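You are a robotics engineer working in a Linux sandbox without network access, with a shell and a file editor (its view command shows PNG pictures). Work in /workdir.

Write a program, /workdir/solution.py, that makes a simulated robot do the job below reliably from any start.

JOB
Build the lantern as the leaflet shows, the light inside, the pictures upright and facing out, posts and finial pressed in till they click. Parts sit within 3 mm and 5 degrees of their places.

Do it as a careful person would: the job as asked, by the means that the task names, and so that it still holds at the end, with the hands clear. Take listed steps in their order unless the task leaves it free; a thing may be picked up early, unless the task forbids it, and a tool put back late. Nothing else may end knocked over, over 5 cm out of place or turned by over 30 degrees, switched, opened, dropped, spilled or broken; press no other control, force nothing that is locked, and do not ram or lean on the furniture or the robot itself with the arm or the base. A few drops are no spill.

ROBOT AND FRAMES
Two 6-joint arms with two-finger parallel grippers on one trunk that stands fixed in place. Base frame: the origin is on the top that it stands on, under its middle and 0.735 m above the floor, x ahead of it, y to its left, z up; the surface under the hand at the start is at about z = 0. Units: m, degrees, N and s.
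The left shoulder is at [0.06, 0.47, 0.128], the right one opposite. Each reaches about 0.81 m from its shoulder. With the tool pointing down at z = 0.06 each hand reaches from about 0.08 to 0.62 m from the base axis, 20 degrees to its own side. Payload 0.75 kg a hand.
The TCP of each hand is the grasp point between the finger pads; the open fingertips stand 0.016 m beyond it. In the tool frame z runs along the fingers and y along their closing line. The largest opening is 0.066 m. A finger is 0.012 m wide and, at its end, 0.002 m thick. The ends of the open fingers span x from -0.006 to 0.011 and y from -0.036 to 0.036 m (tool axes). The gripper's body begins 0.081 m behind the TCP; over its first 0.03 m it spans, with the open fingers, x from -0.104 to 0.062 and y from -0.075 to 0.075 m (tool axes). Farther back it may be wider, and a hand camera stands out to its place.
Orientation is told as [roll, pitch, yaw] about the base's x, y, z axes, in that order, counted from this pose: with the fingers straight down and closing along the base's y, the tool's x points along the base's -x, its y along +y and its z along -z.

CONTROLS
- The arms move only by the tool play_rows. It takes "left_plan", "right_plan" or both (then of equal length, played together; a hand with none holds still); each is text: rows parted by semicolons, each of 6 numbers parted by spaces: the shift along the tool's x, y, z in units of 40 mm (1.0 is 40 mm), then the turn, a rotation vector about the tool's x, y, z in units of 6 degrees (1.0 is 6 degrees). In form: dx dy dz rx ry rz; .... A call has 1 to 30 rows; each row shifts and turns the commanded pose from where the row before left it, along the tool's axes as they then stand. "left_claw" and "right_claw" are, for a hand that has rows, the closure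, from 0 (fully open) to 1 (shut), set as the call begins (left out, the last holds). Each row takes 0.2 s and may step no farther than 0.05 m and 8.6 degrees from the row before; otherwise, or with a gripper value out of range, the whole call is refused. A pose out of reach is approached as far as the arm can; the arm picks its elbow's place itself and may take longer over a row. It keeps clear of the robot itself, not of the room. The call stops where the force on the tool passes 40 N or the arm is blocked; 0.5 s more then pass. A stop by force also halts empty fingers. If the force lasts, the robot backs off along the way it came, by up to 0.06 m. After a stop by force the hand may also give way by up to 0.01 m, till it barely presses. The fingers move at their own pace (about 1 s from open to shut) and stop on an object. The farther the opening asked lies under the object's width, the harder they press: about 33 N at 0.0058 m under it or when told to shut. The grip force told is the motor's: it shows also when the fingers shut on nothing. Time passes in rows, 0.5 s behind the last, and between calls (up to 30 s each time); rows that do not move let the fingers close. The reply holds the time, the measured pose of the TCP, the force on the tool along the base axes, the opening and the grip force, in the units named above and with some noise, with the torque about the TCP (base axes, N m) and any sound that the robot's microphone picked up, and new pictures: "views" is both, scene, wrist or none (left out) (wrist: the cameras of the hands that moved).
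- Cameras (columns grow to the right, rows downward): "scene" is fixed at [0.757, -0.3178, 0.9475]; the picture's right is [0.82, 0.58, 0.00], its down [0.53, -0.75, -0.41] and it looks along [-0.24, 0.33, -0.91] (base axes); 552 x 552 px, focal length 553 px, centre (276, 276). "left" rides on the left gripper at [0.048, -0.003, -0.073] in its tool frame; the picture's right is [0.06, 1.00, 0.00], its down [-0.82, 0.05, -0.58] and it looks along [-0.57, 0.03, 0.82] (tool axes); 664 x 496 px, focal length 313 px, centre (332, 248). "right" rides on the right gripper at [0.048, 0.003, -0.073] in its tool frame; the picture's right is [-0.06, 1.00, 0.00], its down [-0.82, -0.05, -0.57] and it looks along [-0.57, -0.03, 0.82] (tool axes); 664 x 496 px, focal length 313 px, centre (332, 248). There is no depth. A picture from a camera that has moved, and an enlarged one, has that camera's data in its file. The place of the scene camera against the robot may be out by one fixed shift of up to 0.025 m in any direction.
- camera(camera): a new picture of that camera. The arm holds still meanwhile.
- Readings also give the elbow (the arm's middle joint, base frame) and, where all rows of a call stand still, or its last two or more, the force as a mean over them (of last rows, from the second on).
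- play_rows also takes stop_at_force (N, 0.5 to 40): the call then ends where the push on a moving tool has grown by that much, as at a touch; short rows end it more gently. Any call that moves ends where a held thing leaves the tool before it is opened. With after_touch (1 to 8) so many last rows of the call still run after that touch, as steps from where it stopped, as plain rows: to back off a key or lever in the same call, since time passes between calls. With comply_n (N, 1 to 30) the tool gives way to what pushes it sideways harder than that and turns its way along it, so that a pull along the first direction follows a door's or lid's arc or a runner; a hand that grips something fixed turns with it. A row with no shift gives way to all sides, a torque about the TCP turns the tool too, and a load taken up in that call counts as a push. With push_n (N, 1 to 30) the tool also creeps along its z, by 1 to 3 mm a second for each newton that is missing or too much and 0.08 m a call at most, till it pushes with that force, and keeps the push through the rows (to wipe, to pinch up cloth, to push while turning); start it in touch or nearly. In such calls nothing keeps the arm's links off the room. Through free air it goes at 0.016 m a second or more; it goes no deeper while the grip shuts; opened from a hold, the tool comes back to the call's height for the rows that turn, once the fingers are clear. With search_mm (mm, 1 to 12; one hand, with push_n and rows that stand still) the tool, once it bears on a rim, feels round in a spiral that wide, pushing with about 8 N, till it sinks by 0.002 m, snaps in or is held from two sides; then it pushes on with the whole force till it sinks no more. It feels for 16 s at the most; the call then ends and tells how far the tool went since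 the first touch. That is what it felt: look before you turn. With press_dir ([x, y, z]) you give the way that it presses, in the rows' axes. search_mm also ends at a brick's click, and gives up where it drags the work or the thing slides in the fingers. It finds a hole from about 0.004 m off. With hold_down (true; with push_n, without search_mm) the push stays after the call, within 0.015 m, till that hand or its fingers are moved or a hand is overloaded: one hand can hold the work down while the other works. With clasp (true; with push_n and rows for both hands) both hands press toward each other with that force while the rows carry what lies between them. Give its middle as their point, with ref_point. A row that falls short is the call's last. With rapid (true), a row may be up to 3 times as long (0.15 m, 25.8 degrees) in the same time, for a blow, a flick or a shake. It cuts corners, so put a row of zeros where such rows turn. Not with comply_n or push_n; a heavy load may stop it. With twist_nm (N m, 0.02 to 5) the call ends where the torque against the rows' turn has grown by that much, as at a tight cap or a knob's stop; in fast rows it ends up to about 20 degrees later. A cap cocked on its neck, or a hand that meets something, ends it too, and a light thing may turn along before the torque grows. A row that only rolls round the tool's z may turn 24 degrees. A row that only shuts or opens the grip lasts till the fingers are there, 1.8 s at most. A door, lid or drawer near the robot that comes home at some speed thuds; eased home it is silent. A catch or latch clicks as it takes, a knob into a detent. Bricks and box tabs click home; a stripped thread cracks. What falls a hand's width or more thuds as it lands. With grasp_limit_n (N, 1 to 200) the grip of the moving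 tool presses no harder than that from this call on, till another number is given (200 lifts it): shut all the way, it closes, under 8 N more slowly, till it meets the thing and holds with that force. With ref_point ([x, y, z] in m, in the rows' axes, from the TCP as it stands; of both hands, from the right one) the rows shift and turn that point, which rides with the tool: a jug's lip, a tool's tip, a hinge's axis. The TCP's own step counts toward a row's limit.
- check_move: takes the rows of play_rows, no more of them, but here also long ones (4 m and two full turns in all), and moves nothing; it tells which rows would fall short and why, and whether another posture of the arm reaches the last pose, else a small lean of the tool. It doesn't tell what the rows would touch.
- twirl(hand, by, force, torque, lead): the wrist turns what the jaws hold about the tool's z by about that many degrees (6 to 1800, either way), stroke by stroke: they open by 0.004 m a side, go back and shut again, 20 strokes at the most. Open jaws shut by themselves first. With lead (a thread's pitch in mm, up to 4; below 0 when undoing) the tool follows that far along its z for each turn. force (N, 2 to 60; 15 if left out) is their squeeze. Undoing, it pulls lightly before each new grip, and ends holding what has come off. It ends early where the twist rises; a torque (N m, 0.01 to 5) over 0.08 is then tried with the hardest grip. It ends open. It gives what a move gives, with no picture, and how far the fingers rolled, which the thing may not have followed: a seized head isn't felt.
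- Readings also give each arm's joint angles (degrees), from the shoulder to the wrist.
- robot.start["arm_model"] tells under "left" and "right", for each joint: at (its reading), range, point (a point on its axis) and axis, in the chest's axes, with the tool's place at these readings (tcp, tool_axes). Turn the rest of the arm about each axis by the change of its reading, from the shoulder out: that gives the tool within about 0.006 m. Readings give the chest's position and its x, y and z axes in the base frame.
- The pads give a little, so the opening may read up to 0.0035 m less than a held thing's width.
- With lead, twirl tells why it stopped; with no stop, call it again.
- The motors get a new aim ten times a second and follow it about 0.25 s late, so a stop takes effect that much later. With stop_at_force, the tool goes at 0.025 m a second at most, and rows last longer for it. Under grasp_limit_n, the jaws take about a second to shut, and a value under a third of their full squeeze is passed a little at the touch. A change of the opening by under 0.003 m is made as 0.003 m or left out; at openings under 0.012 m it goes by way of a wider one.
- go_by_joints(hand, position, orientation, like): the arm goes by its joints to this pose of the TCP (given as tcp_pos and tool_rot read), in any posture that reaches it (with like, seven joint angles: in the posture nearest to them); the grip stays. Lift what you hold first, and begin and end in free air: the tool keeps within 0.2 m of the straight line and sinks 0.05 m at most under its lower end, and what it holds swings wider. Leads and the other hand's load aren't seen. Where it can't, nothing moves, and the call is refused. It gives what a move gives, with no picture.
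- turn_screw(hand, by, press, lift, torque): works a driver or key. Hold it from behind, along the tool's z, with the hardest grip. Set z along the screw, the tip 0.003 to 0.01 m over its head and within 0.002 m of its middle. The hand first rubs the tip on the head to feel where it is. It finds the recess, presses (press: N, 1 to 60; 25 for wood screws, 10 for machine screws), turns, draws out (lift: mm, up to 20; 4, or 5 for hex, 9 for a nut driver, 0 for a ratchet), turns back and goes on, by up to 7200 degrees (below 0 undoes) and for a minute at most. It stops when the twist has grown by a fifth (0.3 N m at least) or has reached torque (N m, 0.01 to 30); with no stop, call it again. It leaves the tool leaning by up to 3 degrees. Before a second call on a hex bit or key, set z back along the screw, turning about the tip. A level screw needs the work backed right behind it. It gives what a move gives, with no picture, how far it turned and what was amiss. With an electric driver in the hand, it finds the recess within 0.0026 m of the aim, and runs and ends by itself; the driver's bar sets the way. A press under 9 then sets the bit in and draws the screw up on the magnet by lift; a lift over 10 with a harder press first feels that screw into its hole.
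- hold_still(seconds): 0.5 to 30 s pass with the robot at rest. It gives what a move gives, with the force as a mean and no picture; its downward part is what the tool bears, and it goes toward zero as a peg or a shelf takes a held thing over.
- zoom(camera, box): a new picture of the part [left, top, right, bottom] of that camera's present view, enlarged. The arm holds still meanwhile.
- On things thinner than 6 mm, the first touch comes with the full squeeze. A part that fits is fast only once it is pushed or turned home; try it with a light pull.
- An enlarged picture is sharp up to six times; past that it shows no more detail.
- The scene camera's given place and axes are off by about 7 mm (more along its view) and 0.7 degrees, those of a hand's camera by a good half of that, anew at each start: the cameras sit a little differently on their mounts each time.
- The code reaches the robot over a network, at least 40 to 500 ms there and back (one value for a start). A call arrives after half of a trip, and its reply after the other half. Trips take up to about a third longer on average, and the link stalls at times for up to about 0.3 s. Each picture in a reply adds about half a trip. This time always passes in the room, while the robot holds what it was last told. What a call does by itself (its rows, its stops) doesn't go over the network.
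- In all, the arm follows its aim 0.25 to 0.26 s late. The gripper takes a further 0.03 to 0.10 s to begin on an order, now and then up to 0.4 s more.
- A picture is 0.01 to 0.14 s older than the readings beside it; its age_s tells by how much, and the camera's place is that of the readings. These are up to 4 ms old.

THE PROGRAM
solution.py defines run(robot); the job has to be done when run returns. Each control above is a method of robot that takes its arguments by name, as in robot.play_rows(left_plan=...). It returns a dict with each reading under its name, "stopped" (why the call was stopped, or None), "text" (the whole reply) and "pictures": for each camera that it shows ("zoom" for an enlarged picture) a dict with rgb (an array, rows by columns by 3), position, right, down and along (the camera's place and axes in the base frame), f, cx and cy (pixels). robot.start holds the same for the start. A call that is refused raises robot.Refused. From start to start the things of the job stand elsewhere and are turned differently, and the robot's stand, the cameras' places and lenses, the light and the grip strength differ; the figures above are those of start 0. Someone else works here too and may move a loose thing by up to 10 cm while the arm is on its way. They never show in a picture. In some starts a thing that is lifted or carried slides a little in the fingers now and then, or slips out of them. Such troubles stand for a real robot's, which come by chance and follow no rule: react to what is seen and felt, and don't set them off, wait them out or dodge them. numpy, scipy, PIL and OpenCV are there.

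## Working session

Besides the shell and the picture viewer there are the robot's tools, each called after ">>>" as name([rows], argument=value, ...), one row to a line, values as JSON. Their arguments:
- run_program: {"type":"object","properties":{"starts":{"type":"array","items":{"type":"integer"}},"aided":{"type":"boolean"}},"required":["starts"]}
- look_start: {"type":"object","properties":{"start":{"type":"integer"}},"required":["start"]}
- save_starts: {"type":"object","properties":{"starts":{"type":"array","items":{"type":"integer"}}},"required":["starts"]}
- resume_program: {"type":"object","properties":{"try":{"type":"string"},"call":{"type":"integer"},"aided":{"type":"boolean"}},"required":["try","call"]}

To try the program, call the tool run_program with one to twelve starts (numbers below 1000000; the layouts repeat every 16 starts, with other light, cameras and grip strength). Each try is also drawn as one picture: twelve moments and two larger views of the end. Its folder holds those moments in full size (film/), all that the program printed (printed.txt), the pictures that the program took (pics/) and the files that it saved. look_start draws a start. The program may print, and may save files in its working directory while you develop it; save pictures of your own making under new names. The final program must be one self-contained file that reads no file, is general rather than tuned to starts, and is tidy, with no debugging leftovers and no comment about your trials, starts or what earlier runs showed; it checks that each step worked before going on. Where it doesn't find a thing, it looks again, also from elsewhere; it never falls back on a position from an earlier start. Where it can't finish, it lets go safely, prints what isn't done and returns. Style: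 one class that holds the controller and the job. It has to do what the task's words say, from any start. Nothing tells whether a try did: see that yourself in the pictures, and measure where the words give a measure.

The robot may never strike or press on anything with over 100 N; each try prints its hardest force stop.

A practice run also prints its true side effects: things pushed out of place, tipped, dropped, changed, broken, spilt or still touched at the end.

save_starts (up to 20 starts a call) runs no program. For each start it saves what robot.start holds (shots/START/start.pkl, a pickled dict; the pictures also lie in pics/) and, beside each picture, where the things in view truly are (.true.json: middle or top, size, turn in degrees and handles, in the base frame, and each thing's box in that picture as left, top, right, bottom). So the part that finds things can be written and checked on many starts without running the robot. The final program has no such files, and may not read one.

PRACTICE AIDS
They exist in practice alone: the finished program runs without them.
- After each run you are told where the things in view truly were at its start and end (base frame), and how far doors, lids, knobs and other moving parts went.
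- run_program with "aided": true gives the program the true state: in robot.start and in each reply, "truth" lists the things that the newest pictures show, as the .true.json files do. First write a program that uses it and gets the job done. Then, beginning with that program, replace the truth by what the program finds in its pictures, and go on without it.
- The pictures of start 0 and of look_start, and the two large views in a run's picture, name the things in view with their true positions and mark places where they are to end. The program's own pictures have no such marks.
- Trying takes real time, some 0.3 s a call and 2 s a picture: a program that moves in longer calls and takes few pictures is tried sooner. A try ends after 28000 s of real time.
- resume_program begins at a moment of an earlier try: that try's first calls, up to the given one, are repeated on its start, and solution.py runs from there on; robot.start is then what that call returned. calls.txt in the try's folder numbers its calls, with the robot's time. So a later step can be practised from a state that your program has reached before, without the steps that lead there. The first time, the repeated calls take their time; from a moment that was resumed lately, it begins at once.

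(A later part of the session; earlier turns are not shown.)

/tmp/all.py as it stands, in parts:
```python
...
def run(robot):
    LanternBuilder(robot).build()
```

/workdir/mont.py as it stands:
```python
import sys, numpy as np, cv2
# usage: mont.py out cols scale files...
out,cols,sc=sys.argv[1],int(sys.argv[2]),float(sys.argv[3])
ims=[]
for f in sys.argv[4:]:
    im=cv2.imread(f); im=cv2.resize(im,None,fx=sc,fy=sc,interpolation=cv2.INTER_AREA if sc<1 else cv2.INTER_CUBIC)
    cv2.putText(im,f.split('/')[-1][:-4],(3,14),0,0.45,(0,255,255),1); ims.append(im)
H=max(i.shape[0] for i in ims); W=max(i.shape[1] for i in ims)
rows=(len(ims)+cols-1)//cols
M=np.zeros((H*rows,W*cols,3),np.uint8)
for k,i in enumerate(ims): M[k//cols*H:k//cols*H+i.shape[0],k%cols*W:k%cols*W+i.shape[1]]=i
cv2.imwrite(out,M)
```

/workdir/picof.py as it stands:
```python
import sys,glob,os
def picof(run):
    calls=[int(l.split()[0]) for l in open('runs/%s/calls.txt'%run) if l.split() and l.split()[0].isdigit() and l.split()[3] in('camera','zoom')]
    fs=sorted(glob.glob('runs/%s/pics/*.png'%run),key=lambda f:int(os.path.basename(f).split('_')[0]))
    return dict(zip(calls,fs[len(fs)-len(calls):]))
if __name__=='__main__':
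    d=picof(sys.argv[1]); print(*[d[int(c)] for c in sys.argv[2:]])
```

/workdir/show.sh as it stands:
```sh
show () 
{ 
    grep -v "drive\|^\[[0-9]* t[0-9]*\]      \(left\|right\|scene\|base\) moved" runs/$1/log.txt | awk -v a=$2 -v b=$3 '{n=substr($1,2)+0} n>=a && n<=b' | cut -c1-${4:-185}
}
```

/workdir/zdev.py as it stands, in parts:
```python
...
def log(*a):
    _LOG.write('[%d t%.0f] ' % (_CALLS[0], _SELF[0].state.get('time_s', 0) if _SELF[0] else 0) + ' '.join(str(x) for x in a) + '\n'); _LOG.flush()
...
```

>>> run_program(starts=[72,73,74,75,76,77,78,79,80,81,82,83])

```text
start 72: the program ran to its end; ended at 1028 s after 690 calls; force stops 0; side effects: none; picture: runs/031_start72/film.png
truly, at the start (base frame, m): light puck middle [0.522, -0.355, 0.028], turned -38.0 degrees; picture panel middle [0.557, 0.058, 0.051], turned 90.0 degrees; picture panel middle [0.557, 0.16, 0.051], turned 90.0 degrees; picture panel middle [0.472, 0.058, 0.051], turned 90.0 degrees; picture panel middle [0.472, 0.16, 0.051], turned 90.0 degrees; lantern roof middle [0.38, -0.265, 0.03], turned 90.0 degrees; corner post middle [0.555, -0.195, 0.061], turned 90.0 degrees; corner post middle [0.555, -0.265, 0.061], turned 90.0 degrees; corner post middle [0.477, -0.195, 0.061], turned 90.0 degrees; corner post middle [0.477, -0.265, 0.061], turned 90.0 degrees; finial middle [0.421, -0.149, 0.02], turned -98.0 degrees; leaflet middle [0.162, -0.059, 0.133], turned 89.0 degrees; lantern base middle [0.47, -0.07, 0.02], turned 90.0 degrees; lantern kit board middle [0.47, -0.07, 0.013], turned 90.0 degrees
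truly, at the end (base frame, m): picture panel middle [0.506, -0.076, 0.069], turned 90.0 degrees; picture panel middle [0.468, -0.038, 0.069], turned -180.0 degrees; lantern roof middle [0.467, -0.076, 0.128], turned -180.0 degrees; corner post middle [0.43, -0.038, 0.068], turned 180.0 degrees; corner post middle [0.43, -0.114, 0.068], turned 90.0 degrees; corner post middle [0.506, -0.038, 0.068], turned 180.0 degrees; corner post middle [0.506, -0.114, 0.068], turned -180.0 degrees; finial middle [0.467, -0.076, 0.156], turned -92.0 degrees
DROP post lift
Setback: the post has left the hand.
Setback: the right arm was stopped in row 6 (right hand): the held thing left the tool; the commanded pose is now the measured one.
The lantern is built.
real 1991 s, cpu 293 s

start 73: the program ran to its end; ended at 1152 s after 724 calls; force stops 0; side effects: none; picture: runs/031_start73/film.png
truly, at the start (base frame, m): light puck middle [0.359, 0.003, 0.028], turned 102.0 degrees; picture panel middle [0.557, 0.058, 0.051], turned 90.0 degrees; picture panel middle [0.557, 0.16, 0.051], turned 90.0 degrees; picture panel middle [0.472, 0.058, 0.051], turned 90.0 degrees; picture panel middle [0.472, 0.16, 0.051], turned 90.0 degrees; lantern roof middle [0.543, -0.346, 0.03], turned 2.0 degrees; corner post middle [0.555, -0.195, 0.061], turned 90.0 degrees; corner post middle [0.555, -0.265, 0.061], turned 90.0 degrees; corner post middle [0.477, -0.195, 0.061], turned 90.0 degrees; corner post middle [0.477, -0.265, 0.061], turned 90.0 degrees; finial middle [0.652, 0.122, 0.009], turned 174.0 degrees; leaflet middle [0.194, -0.042, 0.133], turned 88.0 degrees; lantern base middle [0.47, -0.07, 0.02], turned 90.0 degrees; lantern kit board middle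 [0.47, -0.07, 0.013], turned 90.0 degrees
truly, at the end (base frame, m): picture panel middle [0.468, -0.033, 0.069], turned -179.0 degrees; picture panel middle [0.507, -0.071, 0.069], turned 91.0 degrees; picture panel middle [0.431, -0.072, 0.069], turned -89.0 degrees; lantern roof middle [0.468, -0.071, 0.128], turned 91.0 degrees; corner post middle [0.507, -0.109, 0.068], turned 91.0 degrees; corner post middle [0.431, -0.11, 0.068], turned 90.0 degrees; corner post middle [0.506, -0.033, 0.068], turned 0.0 degrees; corner post middle [0.43, -0.034, 0.068], turned -89.0 degrees; finial middle [0.468, -0.071, 0.156], turned -120.0 degrees
DROP post over
Setback: the post has left the hand.
Setback: the finial is not where it was.
Setback: no grip brings the finial to its place.
The lantern is built.
real 2183 s, cpu 316 s

start 74: the program ran to its end; ended at 1100 s after 680 calls; force stops 0; side effects: none; picture: runs/031_start74/film.png
truly, at the start (base frame, m): light puck middle [0.356, -0.009, 0.028], turned -139.0 degrees; picture panel middle [0.557, 0.058, 0.051], turned 90.0 degrees; picture panel middle [0.557, 0.16, 0.051], turned 90.0 degrees; picture panel middle [0.472, 0.058, 0.051], turned 90.0 degrees; picture panel middle [0.472, 0.16, 0.051], turned 90.0 degrees; lantern roof middle [0.469, -0.359, 0.03], turned 172.0 degrees; corner post middle [0.555, -0.195, 0.061], turned 90.0 degrees; corner post middle [0.555, -0.265, 0.061], turned 90.0 degrees; corner post middle [0.477, -0.195, 0.061], turned 90.0 degrees; corner post middle [0.477, -0.265, 0.061], turned 90.0 degrees; finial middle [0.641, -0.054, 0.009], turned 120.0 degrees
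truly, at the end (base frame, m): picture panel middle [0.467, -0.034, 0.069], turned -179.0 degrees; picture panel middle [0.506, -0.071, 0.069], turned 91.0 degrees; lantern roof middle [0.467, -0.072, 0.128], turned 1.0 degrees; corner post middle [0.429, -0.034, 0.068], turned -179.0 degrees; corner post middle [0.431, -0.11, 0.068], turned 92.0 degrees; corner post middle [0.505, -0.033, 0.068], turned 91.0 degrees; corner post middle [0.507, -0.109, 0.068], turned 92.0 degrees; finial middle [0.467, -0.072, 0.156], turned -91.0 degrees
DROP puck lift
Setback: the puck has left the hand.
Setback: the puck is not where it was.
The lantern is built.
real 2045 s, cpu 235 s

start 75: the program ran to its end; ended at 1293 s after 702 calls; force stops 0; side effects: none; picture: runs/031_start75/film.png
truly, at the start (base frame, m): light puck middle [0.606, 0.1, 0.028], turned -15.0 degrees; picture panel middle [0.557, 0.108, 0.051], turned 90.0 degrees; picture panel middle [0.557, 0.21, 0.051], turned 90.0 degrees; picture panel middle [0.472, 0.108, 0.051], turned 90.0 degrees; picture panel middle [0.472, 0.21, 0.051], turned 90.0 degrees; lantern roof middle [0.388, -0.181, 0.03], turned -72.0 degrees; corner post middle [0.555, -0.145, 0.061], turned 90.0 degrees; corner post middle [0.555, -0.215, 0.061], turned 90.0 degrees; corner post middle [0.477, -0.145, 0.061], turned 90.0 degrees; corner post middle [0.477, -0.215, 0.061], turned 90.0 degrees; finial middle [0.393, 0.262, 0.02], turned -65.0 degrees; leaflet middle [0.165, -0.039, 0.133], turned 93.0 degrees; lantern base middle [0.47, -0.02, 0.02], turned 90.0 degrees; lantern kit board middle [0.47, -0.02, 0.013], turned 90.0 degrees
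truly, at the end (base frame, m): picture panel middle [0.504, -0.02, 0.069], turned 91.0 degrees; lantern roof middle [0.466, -0.02, 0.128], turned -179.0 degrees; corner post middle [0.505, -0.058, 0.068], turned 91.0 degrees; corner post middle [0.429, -0.059, 0.068], turned -179.0 degrees; corner post middle [0.504, 0.018, 0.068], turned 91.0 degrees; corner post middle [0.428, 0.017, 0.068], turned 91.0 degrees; finial middle [0.466, -0.02, 0.156], turned 109.0 degrees
Setback: no grip brings the puck to its place.
DROP finial lift
Setback: the finial has left the hand.
The lantern is built.
real 2300 s, cpu 252 s

start 76: the program ran to its end; ended at 1208 s after 730 calls; force stops 0; side effects: none; picture: runs/031_start76/film.png
truly, at the start (base frame, m): light puck middle [0.376, 0.109, 0.028], turned -75.0 degrees; picture panel middle [0.557, 0.058, 0.051], turned 90.0 degrees; picture panel middle [0.557, 0.16, 0.051], turned 90.0 degrees; picture panel middle [0.472, 0.058, 0.051], turned 90.0 degrees; picture panel middle [0.472, 0.16, 0.051], turned 90.0 degrees; lantern roof middle [0.479, -0.364, 0.03], turned -70.0 degrees; corner post middle [0.555, -0.195, 0.061], turned 90.0 degrees; corner post middle [0.555, -0.265, 0.061], turned 90.0 degrees; corner post middle [0.477, -0.195, 0.061], turned 90.0 degrees; corner post middle [0.477, -0.265, 0.061], turned 90.0 degrees; finial middle [0.609, 0.111, 0.02], turned -106.0 degrees; leaflet middle [0.187, -0.064, 0.133], turned 93.0 degrees; lantern base middle [0.47, -0.07, 0.02], turned 90.0 degrees; lantern kit board middle [0.47, -0.07, 0.013], turned 90.0 degrees
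truly, at the end (base frame, m): picture panel middle [0.466, -0.032, 0.069], turned -179.0 degrees; picture panel middle [0.505, -0.069, 0.069], turned 91.0 degrees; picture panel middle [0.467, -0.108, 0.069], turned 1.0 degrees; lantern roof middle [0.466, -0.071, 0.128], turned 91.0 degrees; corner post middle [0.506, -0.108, 0.068], turned 91.0 degrees; corner post middle [0.43, -0.109, 0.068], turned 91.0 degrees; corner post middle [0.504, -0.032, 0.068], turned 91.0 degrees; corner post middle [0.428, -0.033, 0.068], turned -89.0 degrees; finial middle [0.466, -0.071, 0.156], turned 24.0 degrees
DROP panel lift
Setback: the panel has left the hand.
Setback: the finial is not where it was.
Setback: no grip brings the finial to its place.
Setback: the left arm was stopped in row 15 (left hand): the held thing left the tool; the commanded pose is now the measured one.
The lantern is built.
real 2267 s, cpu 288 s

start 77: the program ran to its end; ended at 1563 s after 925 calls; force stops 0; side effects: none; picture: runs/031_start77/film.png
truly, at the start (base frame, m): light puck middle [0.582, -0.079, 0.028], turned -105.0 degrees; picture panel middle [0.557, 0.058, 0.051], turned 90.0 degrees; picture panel middle [0.557, 0.16, 0.051], turned 90.0 degrees; picture panel middle [0.472, 0.058, 0.051], turned 90.0 degrees; picture panel middle [0.472, 0.16, 0.051], turned 90.0 degrees; lantern roof middle [0.374, -0.223, 0.03], turned 10.0 degrees; corner post middle [0.555, -0.195, 0.061], turned 90.0 degrees; corner post middle [0.555, -0.265, 0.061], turned 90.0 degrees; corner post middle [0.477, -0.195, 0.061], turned 90.0 degrees; corner post middle [0.477, -0.265, 0.061], turned 90.0 degrees; finial middle [0.526, 0.107, 0.02], turned -78.0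 degrees
truly, at the end (base frame, m): picture panel middle [0.504, -0.072, 0.069], turned 93.0 degrees; picture panel middle [0.464, -0.035, 0.069], turned -177.0 degrees; lantern roof middle [0.465, -0.074, 0.128], turned 93.0 degrees; corner post middle [0.426, -0.038, 0.068], turned -177.0 degrees; corner post middle [0.43, -0.114, 0.068], turned 93.0 degrees; corner post middle [0.502, -0.034, 0.068], turned 93.0 degrees; corner post middle [0.506, -0.11, 0.068], turned -177.0 degrees; finial middle [0.465, -0.074, 0.157], turned 83.0 degrees
DROP finial over
Setback: the finial has left the hand.
Setback: the finial is not to be found.
Setback: the finial is not to be found.
Setback: the finial is not to be found.
Setback: the finial is not to be found.
Setback: the finial is not to be found.
Setback: the finial is not to be found.
Setback: the finial is not to be found.
Giving up: the finial could not be put in.
Not done: 1 x finial not in place.
real 2573 s, cpu 368 s

start 78: the program ran to its end; ended at 992 s after 636 calls; force stops 0; side effects: none; picture: runs/031_start78/film.png
truly, at the start (base frame, m): light puck middle [0.399, 0.12, 0.028], turned -9.0 degrees; picture panel middle [0.557, 0.058, 0.051], turned 90.0 degrees; picture panel middle [0.557, 0.16, 0.051], turned 90.0 degrees; picture panel middle [0.472, 0.058, 0.051], turned 90.0 degrees; picture panel middle [0.472, 0.16, 0.051], turned 90.0 degrees; lantern roof middle [0.362, -0.251, 0.03], turned 1.0 degrees; corner post middle [0.555, -0.195, 0.061], turned 90.0 degrees; corner post middle [0.555, -0.265, 0.061], turned 90.0 degrees; corner post middle [0.477, -0.195, 0.061], turned 90.0 degrees; corner post middle [0.477, -0.265, 0.061], turned 90.0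 degrees; finial middle [0.505, 0.242, 0.011], turned 94.0 degrees; leaflet middle [0.187, -0.071, 0.133], turned 87.0 degrees; lantern base middle [0.47, -0.07, 0.02], turned 90.0 degrees; lantern kit board middle [0.47, -0.07, 0.013], turned 90.0 degrees
truly, at the end (base frame, m): picture panel middle [0.431, -0.071, 0.069], turned -89.0 degrees; picture panel middle [0.47, -0.108, 0.069], turned 2.0 degrees; picture panel middle [0.507, -0.069, 0.069], turned 91.0 degrees; lantern roof middle [0.469, -0.07, 0.128], turned -179.0 degrees; corner post middle [0.508, -0.107, 0.068], turned 92.0 degrees; corner post middle [0.432, -0.109, 0.068], turned 92.0 degrees; corner post middle [0.506, -0.031, 0.068], turned 91.0 degrees; corner post middle [0.43, -0.033, 0.068], turned -179.0 degrees; finial middle [0.469, -0.07, 0.156], turned 148.0 degrees
DROP post lift
Setback: the post has left the hand.
The lantern is built.
real 1892 s, cpu 208 s

start 79: the program ran to its end; ended at 1510 s after 910 calls; force stops 0; side effects: none; picture: runs/031_start79/film.png
truly, at the start (base frame, m): light puck middle [0.631, -0.028, 0.024], turned -178.0 degrees; picture panel middle [0.557, 0.058, 0.051], turned 90.0 degrees; picture panel middle [0.557, 0.16, 0.051], turned 90.0 degrees; picture panel middle [0.472, 0.058, 0.051], turned 90.0 degrees; picture panel middle [0.472, 0.16, 0.051], turned 90.0 degrees; lantern roof middle [0.522, -0.352, 0.03], turned -16.0 degrees; corner post middle [0.555, -0.195, 0.061], turned 90.0 degrees; corner post middle [0.555, -0.265, 0.061], turned 90.0 degrees; corner post middle [0.477, -0.195, 0.061], turned 90.0 degrees; corner post middle [0.477, -0.265, 0.061], turned 90.0 degrees; finial middle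 [0.561, 0.225, 0.02], turned -155.0 degrees; lantern base middle [0.47, -0.07, 0.02], turned 90.0 degrees; leaflet middle [0.178, -0.08, 0.133], turned 95.0 degrees; lantern kit board middle [0.47, -0.07, 0.013], turned 90.0 degrees
truly, at the end (base frame, m): picture panel middle [0.465, -0.038, 0.069], turned -178.0 degrees; picture panel middle [0.504, -0.075, 0.069], turned 92.0 degrees; lantern roof middle [0.465, -0.076, 0.128], turned 91.0 degrees; corner post middle [0.427, -0.038, 0.068], turned -179.0 degrees; corner post middle [0.429, -0.114, 0.068], turned 91.0 degrees; corner post middle [0.503, -0.037, 0.068], turned 91.0 degrees; corner post middle [0.505, -0.113, 0.068], turned -177.0 degrees; finial middle [0.465, -0.076, 0.156], turned 89.0 degrees
DROP post over
Setback: the post has left the hand.
Setback: the post is not to be found.
Setback: no grip brings the post to its place.
Setback: the post is not to be found.
Setback: the post is not to be found.
Setback: the fingers missed the post.
Setback: no grip brings the finial to its place.
The lantern is built.
real 2638 s, cpu 394 s

start 80: the program ran to its end; ended at 1219 s after 706 calls; force stops 0; side effects: none; picture: runs/031_start80/film.png
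truly, at the start (base frame, m): light puck middle [0.58, -0.067, 0.028], turned 23.0 degrees; picture panel middle [0.557, 0.058, 0.051], turned 90.0 degrees; picture panel middle [0.557, 0.16, 0.051], turned 90.0 degrees; picture panel middle [0.472, 0.058, 0.051], turned 90.0 degrees; picture panel middle [0.472, 0.16, 0.051], turned 90.0 degrees; lantern roof middle [0.389, -0.36, 0.03], turned -33.0 degrees; corner post middle [0.555, -0.195, 0.061], turned 90.0 degrees; corner post middle [0.555, -0.265, 0.061], turned 90.0 degrees; corner post middle [0.477, -0.195, 0.061], turned 90.0 degrees; corner post middle [0.477, -0.265, 0.061], turned 90.0 degrees; finial middle [0.479, 0.244, 0.012], turned 75.0 degrees; leaflet middle [0.2, -0.1, 0.133], turned 90.0 degrees; lantern base middle [0.47, -0.07, 0.02], turned 90.0 degrees; lantern kit board middle [0.47, -0.07, 0.013], turned 90.0 degrees
truly, at the end (base frame, m): picture panel middle [0.504, -0.073, 0.069], turned 90.0 degrees; picture panel middle [0.466, -0.035, 0.069], turned 180.0 degrees; picture panel middle [0.465, -0.111, 0.069], turned 0.0 degrees; lantern roof middle [0.465, -0.074, 0.128], turned 90.0 degrees; corner post middle [0.428, -0.036, 0.068], turned 180.0 degrees; corner post middle [0.427, -0.112, 0.068], turned 90.0 degrees; corner post middle [0.504, -0.036, 0.068], turned 90.0 degrees; corner post middle [0.503, -0.112, 0.068], turned -90.0 degrees; finial middle [0.465, -0.074, 0.156], turned 171.0 degrees; leaflet middle [0.2, -0.1, 0.133], turned 90.0 degrees
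DROP puck lift
Setback: the puck has left the hand.
Setback: the panel is not where it was.
The lantern is built.
real 2129 s, cpu 233 s

start 81: the program ran to its end; ended at 928 s after 560 calls; force stops 0; side effects: none; picture: runs/031_start81/film.png
truly, at the start (base frame, m): light puck middle [0.647, 0.041, 0.017], turned 152.0 degrees; picture panel middle [0.557, 0.008, 0.051], turned 90.0 degrees; picture panel middle [0.557, 0.11, 0.051], turned 90.0 degrees; picture panel middle [0.472, 0.008, 0.051], turned 90.0 degrees; picture panel middle [0.472, 0.11, 0.051], turned 90.0 degrees; lantern roof middle [0.38, -0.315, 0.03], turned 90.0 degrees; corner post middle [0.555, -0.245, 0.061], turned 90.0 degrees; corner post middle [0.555, -0.315, 0.061], turned 90.0 degrees; corner post middle [0.477, -0.245, 0.061], turned 90.0 degrees; corner post middle [0.477, -0.315, 0.061], turned 90.0 degrees; finial middle [0.431, -0.218, 0.02], turned -33.0 degrees; leaflet middle [0.186, -0.109, 0.133], turned 91.0 degrees; lantern base middle [0.47, -0.12, 0.02], turned 90.0 degrees; lantern kit board middle [0.47, -0.12, 0.013], turned 90.0 degrees
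truly, at the end (base frame, m): light puck middle [0.469, -0.12, 0.036], turned 158.0 degrees; picture panel middle [0.557, 0.008, 0.051], turned 90.0 degrees; picture panel middle [0.551, 0.11, 0.05], turned 90.0 degrees; picture panel middle [0.443, -0.101, 0.069], turned -116.0 degrees; picture panel middle [0.472, 0.11, 0.051], turned 90.0 degrees; lantern roof middle [0.38, -0.315, 0.03], turned 90.0 degrees; corner post middle [0.507, -0.157, 0.068], turned 91.0 degrees; corner post middle [0.431, -0.158, 0.068], turned 90.0 degrees; corner post middle [0.506, -0.081, 0.068], turned 90.0 degrees; corner post middle [0.43, -0.082, 0.068], turned 1.0 degrees; finial middle [0.431, -0.218, 0.02], turned -33.0 degrees; leaflet middle [0.186, -0.109, 0.133], turned 91.0 degrees; lantern base middle [0.468, -0.12, 0.02], turned 91.0 degrees; lantern kit board middle [0.47, -0.12, 0.013], turned 90.0 degrees
Setback: the fingers missed the puck.
Setback: the right arm was stopped in row 7 (right hand): the held thing left the tool; the commanded pose is now the measured one.
Setback: the fingers missed the panel.
Setback: the fingers missed the panel.
Setback: the fingers missed the panel.
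Setback: the fingers missed the panel.
Setback: the fingers missed the panel.
Setback: the fingers missed the panel.
Setback: the fingers missed the panel.
Giving up: the panel could not be put in.
Not done: 4 x panel not in place, 1 x roof not in place, 1 x finial not in place.
real 1612 s, cpu 206 s

start 82: the program ran to its end; ended at 963 s after 676 calls; force stops 0; side effects: none; picture: runs/031_start82/film.png
truly, at the start (base frame, m): light puck middle [0.638, -0.032, 0.023], turned -43.0 degrees; picture panel middle [0.557, 0.058, 0.051], turned 90.0 degrees; picture panel middle [0.557, 0.16, 0.051], turned 90.0 degrees; picture panel middle [0.472, 0.058, 0.051], turned 90.0 degrees; picture panel middle [0.472, 0.16, 0.051], turned 90.0 degrees; lantern roof middle [0.38, -0.265, 0.03], turned 90.0 degrees; corner post middle [0.555, -0.195, 0.061], turned 90.0 degrees; corner post middle [0.555, -0.265, 0.061], turned 90.0 degrees; corner post middle [0.477, -0.195, 0.061], turned 90.0 degrees; corner post middle [0.477, -0.265, 0.061], turned 90.0 degrees; finial middle [0.337, 0.089, 0.02], turned -74.0 degrees; leaflet middle [0.166, -0.08, 0.133], turned 92.0 degrees; lantern base middle [0.47, -0.07, 0.02], turned 90.0 degrees; lantern kit board middle [0.47, -0.07, 0.013], turned 90.0 degrees
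truly, at the end (base frame, m): picture panel middle [0.503, -0.072, 0.069], turned 93.0 degrees; picture panel middle [0.467, -0.112, 0.069], turned 3.0 degrees; picture panel middle [0.427, -0.075, 0.069], turned -87.0 degrees; lantern roof middle [0.465, -0.073, 0.128], turned -87.0 degrees; corner post middle [0.505, -0.11, 0.068], turned 93.0 degrees; corner post middle [0.429, -0.113, 0.068], turned 93.0 degrees; corner post middle [0.501, -0.034, 0.068], turned 93.0 degrees; corner post middle [0.425, -0.038, 0.068], turned -88.0 degrees; finial middle [0.465, -0.073, 0.156], turned 171.0 degrees
DROP panel lift
Setback: the panel has left the hand.
The lantern is built.
real 1876 s, cpu 230 s

start 83: the program ran to its end; ended at 1959 s after 937 calls; force stops 0; side effects: none; picture: runs/031_start83/film.png
truly, at the start (base frame, m): light puck middle [0.592, -0.068, 0.028], turned 162.0 degrees; picture panel middle [0.557, 0.058, 0.051], turned 90.0 degrees; picture panel middle [0.557, 0.16, 0.051], turned 90.0 degrees; picture panel middle [0.472, 0.058, 0.051], turned 90.0 degrees; picture panel middle [0.472, 0.16, 0.051], turned 90.0 degrees; lantern roof middle [0.498, -0.361, 0.03], turned -155.0 degrees; corner post middle [0.555, -0.195, 0.061], turned 90.0 degrees; corner post middle [0.555, -0.265, 0.061], turned 90.0 degrees; corner post middle [0.477, -0.195, 0.061], turned 90.0 degrees; corner post middle [0.477, -0.265, 0.061], turned 90.0 degrees; finial middle [0.393, 0.225, 0.02], turned 132.0 degrees; leaflet middle [0.174, -0.084, 0.133], turned 88.0 degrees; lantern base middle [0.47, -0.07, 0.02], turned 90.0 degrees; lantern kit board middle [0.47, -0.07, 0.013], turned 90.0 degrees
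truly, at the end (base frame, m): picture panel middle [0.465, -0.035, 0.069], turned -179.0 degrees; picture panel middle [0.504, -0.072, 0.069], turned 92.0 degrees; picture panel middle [0.428, -0.073, 0.069], turned -89.0 degrees; lantern roof middle [0.466, -0.072, 0.128], turned -89.0 degrees; corner post middle [0.429, -0.112, 0.068], turned 91.0 degrees; corner post middle [0.427, -0.036, 0.068], turned -178.0 degrees; corner post middle [0.503, -0.034, 0.068], turned 1.0 degrees; corner post middle [0.505, -0.11, 0.068], turned 91.0 degrees; finial middle [0.466, -0.072, 0.157], turned 113.0 degrees
DROP finial over
Setback: the finial has left the hand.
Setback: the finial is not to be found.
Setback: the finial is not to be found.
Setback: the finial is not to be found.
Setback: the finial is not to be found.
Setback: the finial is not to be found.
Setback: the finial is not to be found.
Setback: the finial is not to be found.
Giving up: the finial could not be put in.
Not done: 1 x finial not in place.
real 2930 s, cpu 369 s
```

```bash
cd /workdir; cp zexp.py zexp_drop.py; cp zexp_full.py zexp.py; . ./show.sh; grep -n "Setback" runs/031_start81/log.txt | cut -c1-120; n=$(grep "left the tool" runs/031_start81/log.txt | head -1 | sed 's/\[\([0-9]*\) .*/\1/'); show 031_start81 $((n-22)) $((n+32)) 160 | grep -v "> land\|> glide"
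```

```text
77:[55 t115] PRINT Setback: the fingers missed the puck.
706:[406 t663] PRINT Setback: the right arm was stopped in row 7 (right hand): the held thing left the tool; the command
743:[427 t703] PRINT Setback: the fingers missed the panel.
776:[446 t735] PRINT Setback: the fingers missed the panel.
812:[466 t768] PRINT Setback: the fingers missed the panel.
850:[487 t805] PRINT Setback: the fingers missed the panel.
883:[506 t836] PRINT Setback: the fingers missed the panel.
921:[527 t872] PRINT Setback: the fingers missed the panel.
958:[548 t908] PRINT Setback: the fingers missed the panel.
[383 t628] measure #80 left:0.87/159 scene:0.94/428 lantern 0.97/196
[383 t628]      panel moved (0.3 0.4 0.3 | 0.3 3.8 0.3) sd (0.5 0.1 0.5 | 0.1 0.5 0.1) sup 0.97/141 [487.6 51.7 244.8 | z -0.14 -0.98 -0.11 y 0.06 -0.12 0.99]
[383 t628] > reach_for right panel [0.0 29.0 77.6 | z -0.00 -0.50 -0.87 y -1.00 0.00 0.00]
[383 t628] > travel right [475.1 -64.8 280.7 | z 0.09 0.91 -0.40 y -0.99 0.13 0.07] right_claw=0.7121
[387 t634] measure #81 left:0.89/157 right:1.00/68 scene:0.94/403 lantern 0.97/184
[387 t634]      panel moved (-0.2 -0.0 -0.0 | -0.0 0.3 0.1) sd (0.4 0.1 0.5 | 0.1 0.4 0.1) sup 0.97/213 [487.3 51.8 244.8 | z -0.14 -0.98 -0.11 y 0.06 -0.12 0.9
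[391 t638] measure #82 left:0.89/158 right:0.97/65 scene:0.93/368 lantern 0.96/167
[391 t638]      panel moved (0.0 0.0 0.0 | 0.0 0.0 -0.0) sd (0.4 0.1 0.4 | 0.1 0.4 0.1) sup 0.96/209 [487.2 51.7 245.0 | z -0.13 -0.98 -0.11 y 0.06 -0.12 0.99]
[394 t643]   claw right 0.0 -> 1.8 33.1
[394 t643] > let_go left
[396 t645]   claw left 15.0 -> 14.7 0.0
[400 t648] measure #83 left:0.81/192 right:0.97/72 scene:0.92/398 lantern 0.95/193
[400 t648]      panel moved (-0.3 -0.4 -0.5 | 0.1 -0.4 0.2) sd (0.8 0.3 0.4 | 0.2 0.6 0.2) sup 0.96/204 [487.6 51.4 246.1 | z -0.14 -0.98 -0.12 y 0.06 -0.12 0.9
[400 t648]   plan panel right 0.0 
[400 t648] > carry right [0.0 38.0 0.0 | z 0.00 -0.00 1.00 y -1.00 0.00 -0.00]
[400 t648] > watch left [468.7 -79.1 109. ] [[438.7 -80.0 209.2 | z 0.50 0.01 -0.86 y 0.03 -1.00 0.00],[438.8 -80.0 185.2 | z 0.50 0.01 -0.86 y 0.03 -1.00 0.00]
[400 t648] > travel left [356.0 38.3 211.8 | z 0.53 -0.53 -0.67 y 0.71 0.71 0.00]
[404 t659] measure #84 left:0.88/310 lantern 0.94/129
[404 t659] > travel right [438.7 -80.0 209.2 | z 0.50 0.01 -0.86 y 0.03 -1.00 0.00]
[405 t662] CALL play_rows stopped in row 7 (right hand): the held thing left the tool; the commanded pose is now the measured one {'heard': 'thud', 'stopped in 
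[406 t663] PRINT Setback: the right arm was stopped in row 7 (right hand): the held thing left the tool; the commanded pose is now the measured one.
[406 t663] > recover
[406 t663] > travel left [359.7 470.0 258.0 | z 0.00 0.00 -1.00 y 0.00 1.00 0.00]
[407 t669] > travel right [360.1 -470.0 258.0 | z 0.00 0.00 -1.00 y 0.00 1.00 0.00]
[410 t677] glance base 0.88/220
[411 t677] glance roof 0.87/140
[412 t677] glance finial 0.80/27
[413 t677] glance panel 0.49/36
[413 t677] CHECKPOINT panel 413
[413 t677] =========== INSTALL panel [0.0 38.0 0.0 | z 0.00 0.00 1.00 y -1.00 0.00 0.00]
[413 t677]   plan panel right 6.1 relay
[413 t677] > take right panel [0.0 -29.0 77.6 | z -0.00 0.50 -0.87 y 1.00 0.00 0.00]
[413 t677] > reach_for right panel [0.0 -29.0 77.6 | z -0.00 0.50 -0.87 y 1.00 0.00 0.00]
[413 t677] > travel right [474.3 -37.9 123.2 | z -0.04 0.50 -0.87 y 1.00 0.01 -0.04] right_claw=0.7121
[417 t688] measure #85 right:0.88/245 scene:0.90/332 lantern 0.89/85
[417 t688]      panel moved (-0.1 2.3 0.0 | -0.2 -2.5 0.2) sd (0.4 0.7 0.5 | 0.5 0.3 0.3) sup 0.55/86 [469.4 13.2 11.0 | z -0.01 0.00 1.00 y -0.02 1.00 -0.00]
[420 t691] measure #86 right:0.82/305 scene:0.88/303 lantern 0.85/122
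[420 t691]      panel moved (-0.1 -0.0 0.1 | 0.3 -0.0 -0.2) sd (0.6 0.6 0.6 | 0.7 0.4 0.3) sup 0.57/98 [469.3 13.1 11.0 | z -0.01 -0.00 1.00 y -0.01 1.00 0.00]
[425 t700]   claw right 0.0 -> 0.0 25.9
[426 t701]   claw right 19.0 -> 18.9 0.0
[427 t703] PRINT Setback: the fingers missed the panel.
[427 t703] > recover
[427 t703] > travel left [359.7 470.0 258.0 | z 0.00 0.00 -1.00 y 0.00 1.00 0.00]
[428 t705] > travel right [360.1 -470.0 258.0 | z 0.00 0.00 -1.00 y 0.00 1.00 0.00]
[431 t713] glance base 0.89/228
[432 t713] glance roof 0.86/141
[433 t713] glance finial 0.80/26
[434 t713] glance panel 0.57/36
[434 t713] CHECKPOINT panel 434
[434 t713] =========== INSTALL panel [0.0 38.0 0.0 | z 0.00 0.00 1.00 y -1.00 0.00 0.00]
[434 t713]   plan panel right 6.1 relay
[434 t713] > take right panel [0.0 -6.0 80.0 | z 0.00 0.71 -0.71 y -1.00 0.00 -0.00]
[434 t713] > reach_for right panel [0.0 -6.0 80.0 | z 0.00 0.71 -0.71 y -1.00 0.00 -0.00]
[434 t713] > travel right [473.9 -23.1 119.2 | z -0.04 0.71 -0.71 y -1.00 -0.01 0.04] right_claw=0.7121
```

View /workdir/runs/031_start81/film.png

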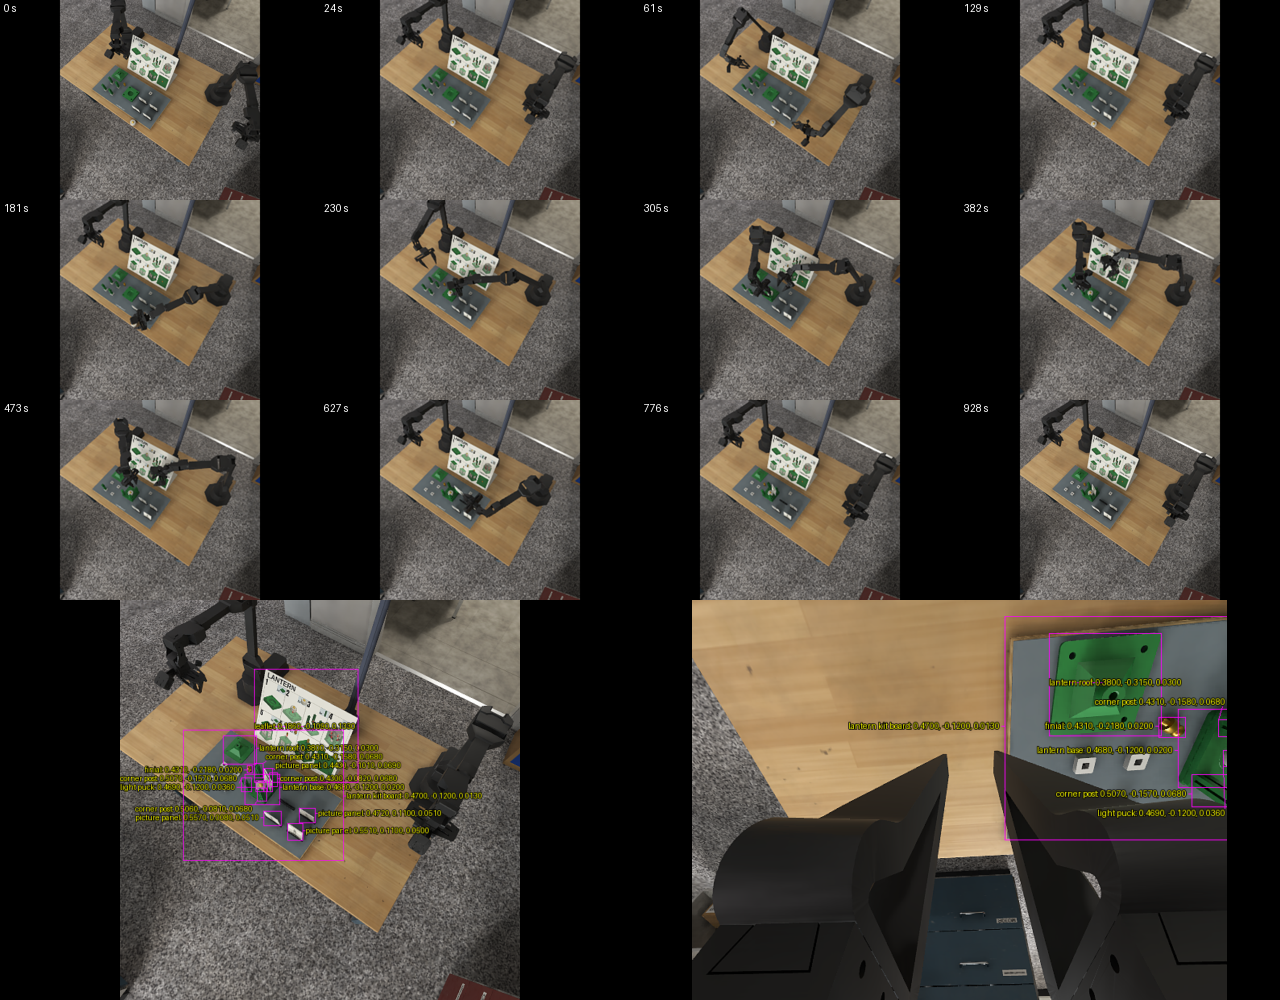

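```bash
cd /workdir && . ./show.sh; ls -d runs/02[4-9]_start* runs/03*_start* | wc -l; for f in runs/02[4-9]_start*/log.txt runs/03*_start*/log.txt; do grep -H "CALL.*left the tool\|CALL.*thud" $f | cut -c1-150; done; for r in 031_start72 031_start76; do n=$(grep "left the tool" runs/$r/log.txt | head -1 | sed 's/\[\([0-9]*\) .*/\1/'); echo $r; show $r $((n-12)) $((n+22)) 150 | grep "> take\|> travel\|> carry\|recognise\|CALL\|claw\|plan"; done
```

```text
77
runs/029_start54/log.txt:[553 t766] CALL play_rows stopped in row 8 (right hand): the held thing left the tool; the commanded pose is now the measured
runs/031_start72/log.txt:[542 t805] CALL play_rows stopped in row 6 (right hand): the held thing left the tool; the commanded pose is now the measured
runs/031_start76/log.txt:[632 t1041] CALL play_rows stopped in row 15 (left hand): the held thing left the tool; the commanded pose is now the measure
runs/031_start81/log.txt:[405 t662] CALL play_rows stopped in row 7 (right hand): the held thing left the tool; the commanded pose is now the measured
031_start72
[531 t761]   plan roof right 0.2 
[531 t761] > take right roof [6.4 3.7 41.1 | z -0.30 -0.17 -0.94 y -0.50 0.87 0.00]
[531 t761] > travel right [397.2 -256.7 89.6 | z -0.30 -0.17 -0.94 y -0.50 0.87 0.00] right_claw=0.3939
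[541 t803]   claw right 0.0 -> 23.0 32.7
[542 t805] CALL play_rows stopped in row 6 (right hand): the held thing left the tool; the commanded pose is now the measured one {'stopped in row 6 (
[543 t806] > travel left [359.9 469.9 258.2 | z 0.00 0.00 -1.00 y 0.00 1.00 0.00]
[545 t814] > travel right [360.3 -470.1 258.2 | z 0.00 0.00 -1.00 y 0.00 1.00 0.00]
[551 t819] recognise #107 roof 1 [ 0.38 -0.27  0.03] 0.88 [378.5 -267.0 11.0 | z 0.00 -0.00 1.00 y 0.00 1.00 0.00]
[551 t819] > travel right [384.0 -345.5 105.7 | z 0.00 0.62 -0.79 y -1.00 0.00 0.00]
[556 t826] recognise #109 roof 2 [ 0.38 -0.27  0.02] 0.91 [378.4 -267.0 10.8 | z -0.00 -0.00 1.00 y 0.00 1.00 0.00]
[556 t826]   plan roof right 0.2 
[556 t826] > take right roof [-3.7 6.4 41.1 | z 0.17 -0.30 -0.94 y -0.87 -0.50 0.00]
[556 t826] > travel right [367.9 -248.9 89.5 | z 0.17 -0.30 -0.94 y -0.87 -0.50 -0.00] right_claw=0.3939
031_start76
[632 t1041] CALL play_rows stopped in row 15 (left hand): the held thing left the tool; the commanded pose is now the measured one {'stopped in row 15
[633 t1042] > travel left [359.7 470.1 257.9 | z 0.00 0.00 -1.00 y 0.00 1.00 0.00]
[635 t1051] > travel right [360.1 -469.9 257.9 | z 0.00 0.00 -1.00 y 0.00 1.00 0.00]
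[640 t1057] recognise #128 finial 1 [ 0.39 -0.2   0.03] 0.90 [397.0 -200.0 20.2 | z -0.72 0.69 -0.02 y -0.69 -0.72 0.01]
[640 t1057] > travel right [339.0 -166.9 122.2 | z 0.37 -0.21 -0.91 y 0.50 0.87 0.00]
[645 t1069] recognise #130 finial 2 [ 0.39 -0.19  0.02] 0.90 [397.4 -199.9 20.2 | z -0.73 0.68 0.00 y -0.68 -0.73 0.00]
[645 t1069]   plan finial right 2.1 
[645 t1069] > take right finial [-11.4 0.0 14.0 | z 0.77 -0.00 -0.64 y -0.00 -1.00 -0.00]
[645 t1069] > travel right [368.5 -172.8 62.5 | z 0.47 -0.44 -0.77 y 0.68 0.73 -0.00] right_claw=0.4848
[654 t1089]   claw right 0.0 -> 16.5 33.0
```

```bash
cd /workdir && . ./show.sh; n=$(grep "DROP" runs/031_start79/log.txt | head -1 | sed 's/\[\([0-9]*\) .*/\1/'); show 031_start79 $n $((n+330)) 140 | grep "recognise\|Setback\|plan \|> take\|claw [lr]\|lay_down" | awk '{k=$3 $7 $8 $9; if ($3=="recognise" && $6==1 && $10<0.6) {c++; next} print}' | head -50
```

```text
[200 t323]   claw right 28.0 -> 28.2 0.0
[202 t325]   claw right 0.0 -> 0.0 25.3
[205 t325] PRINT Setback: the post has left the hand.
[248 t406] recognise #52 post 2 [ 0.44 -0.3   0.05] 0.08 [434.1 -232.3 46.0 | z 0.91 -0.36 -0.19 y 0.38 0.92 0.07]
[248 t406] PRINT Setback: the post is not to be found.
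[307 t536] recognise #68 post 2 [ 0.44 -0.3   0.05] 1.00 [481.7 -367.6 18.1 | z 0.25 0.97 -0.08 y -0.97 0.25 0.01]
[307 t536]   plan post None
[307 t536] PRINT Setback: no grip brings the post to its place.
[350 t618] recognise #79 post 2 [ 0.44 -0.3   0.05] 0.17 [497.1 -301.0 25.5 | z -0.39 0.86 -0.33 y -0.91 -0.42 -0.02]
[350 t618] PRINT Setback: the post is not to be found.
[393 t705] recognise #90 post 2 [ 0.44 -0.3   0.05] 0.17 [494.3 -303.4 13.8 | z -0.28 0.89 -0.36 y -0.96 -0.24 0.15]
[393 t705] PRINT Setback: the post is not to be found.
[439 t801] recognise #102 post 2 [ 0.52 -0.1   0.05] 0.97 [492.0 -114.0 22.0 | z 0.03 0.01 1.00 y -0.23 0.97 -0.01]
[439 t801]   plan post right 0.3 
[439 t801] > take right post [-7.4 -0.0 76.1 | z 0.34 0.00 -0.94 y -0.00 -1.00 -0.00]
[450 t834]   claw right 0.0 -> 0.0 25.7
[451 t835]   claw right 32.0 -> 32.0 0.1
[452 t837] PRINT Setback: the fingers missed the post.
[495 t904] recognise #114 post 2 [ 0.52 -0.1   0.05] 1.00 [497.2 -112.2 21.9 | z 0.06 0.03 1.00 y -0.17 0.98 -0.02]
[495 t904]   plan post right 0.4 
[495 t904] > take right post [-9.0 0.0 74.6 | z 0.50 0.00 -0.87 y -0.00 -1.00 -0.00]
[505 t938]   claw right 0.0 -> 15.0 32.7
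[508 t940]   plan post right 0.0 
```

```bash
cd /workdir && python3 mont.py v/pan.png 4 0.55 $(python3 picof.py 031_start81 10 11 12 13) $(python3 picof.py 030_start59 10 11 12 13) $(python3 picof.py 031_start72 10 11 12 13)
```

```text
(no output)
```

View /workdir/v/pan.png

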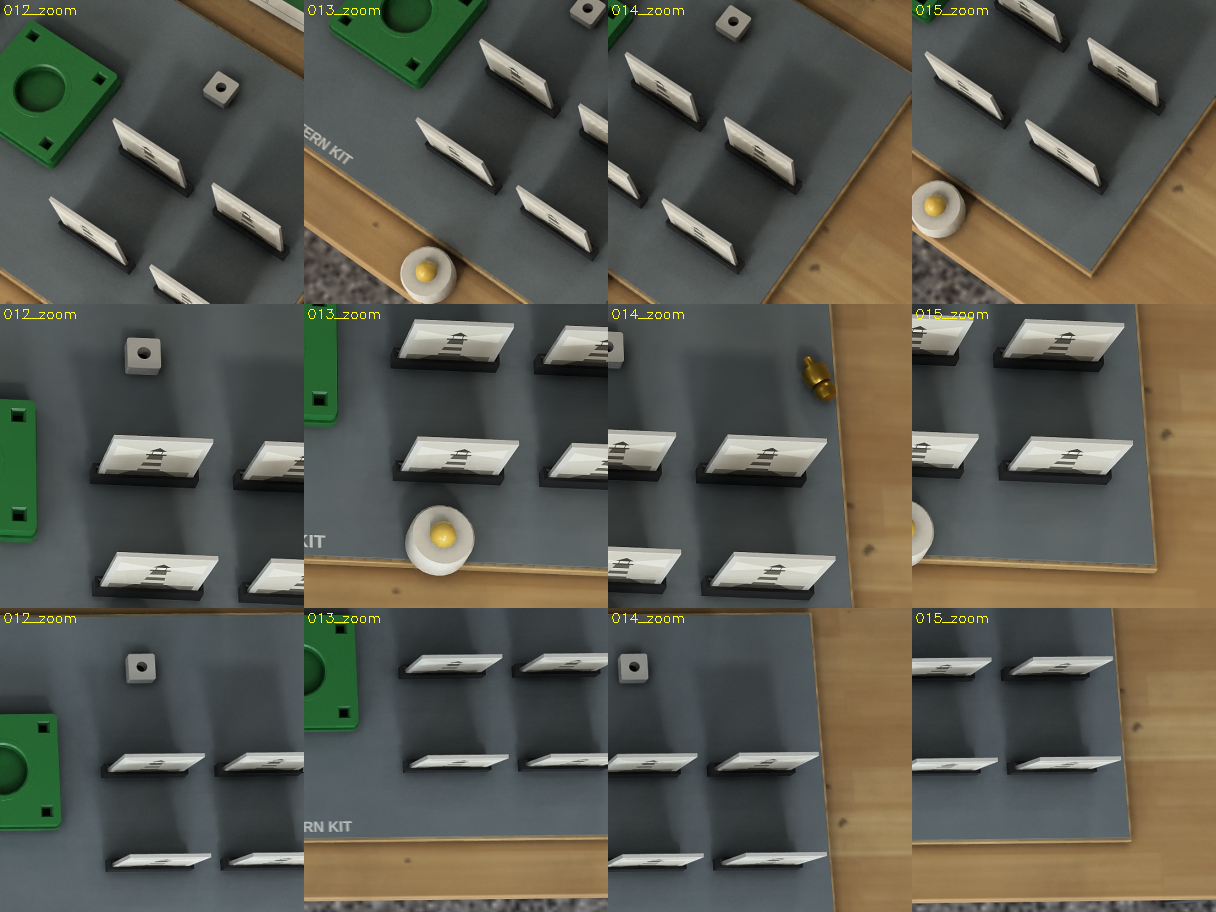

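```bash
cd /workdir && python3 - <<'EOF'
import glob,re,subprocess
fs=[]
for r in ['030_start%d'%n for n in (60,61,62,63,64,66)]:
    L=open('runs/%s/log.txt'%r).read().split('\n')
    k=[i for i,l in enumerate(L) if 'INSTALL roof' in l][0]
    m=[re.search(r'measure #(\d+)',l) for l in L[:k] if 'measure #' in l]
    for n in (m[-1][1],m[-9][1]):
        g=sorted(glob.glob('runs/%s/ov/%03d_*'%(r,int(n))))
        fs+= g[:1] if len(g)<3 else [g[1] if n==m[-1][1] else g[0]]
subprocess.run(['python3','mont.py','v/pan.png','4','0.5']+fs)
EOF
```

```text
(no output)
```

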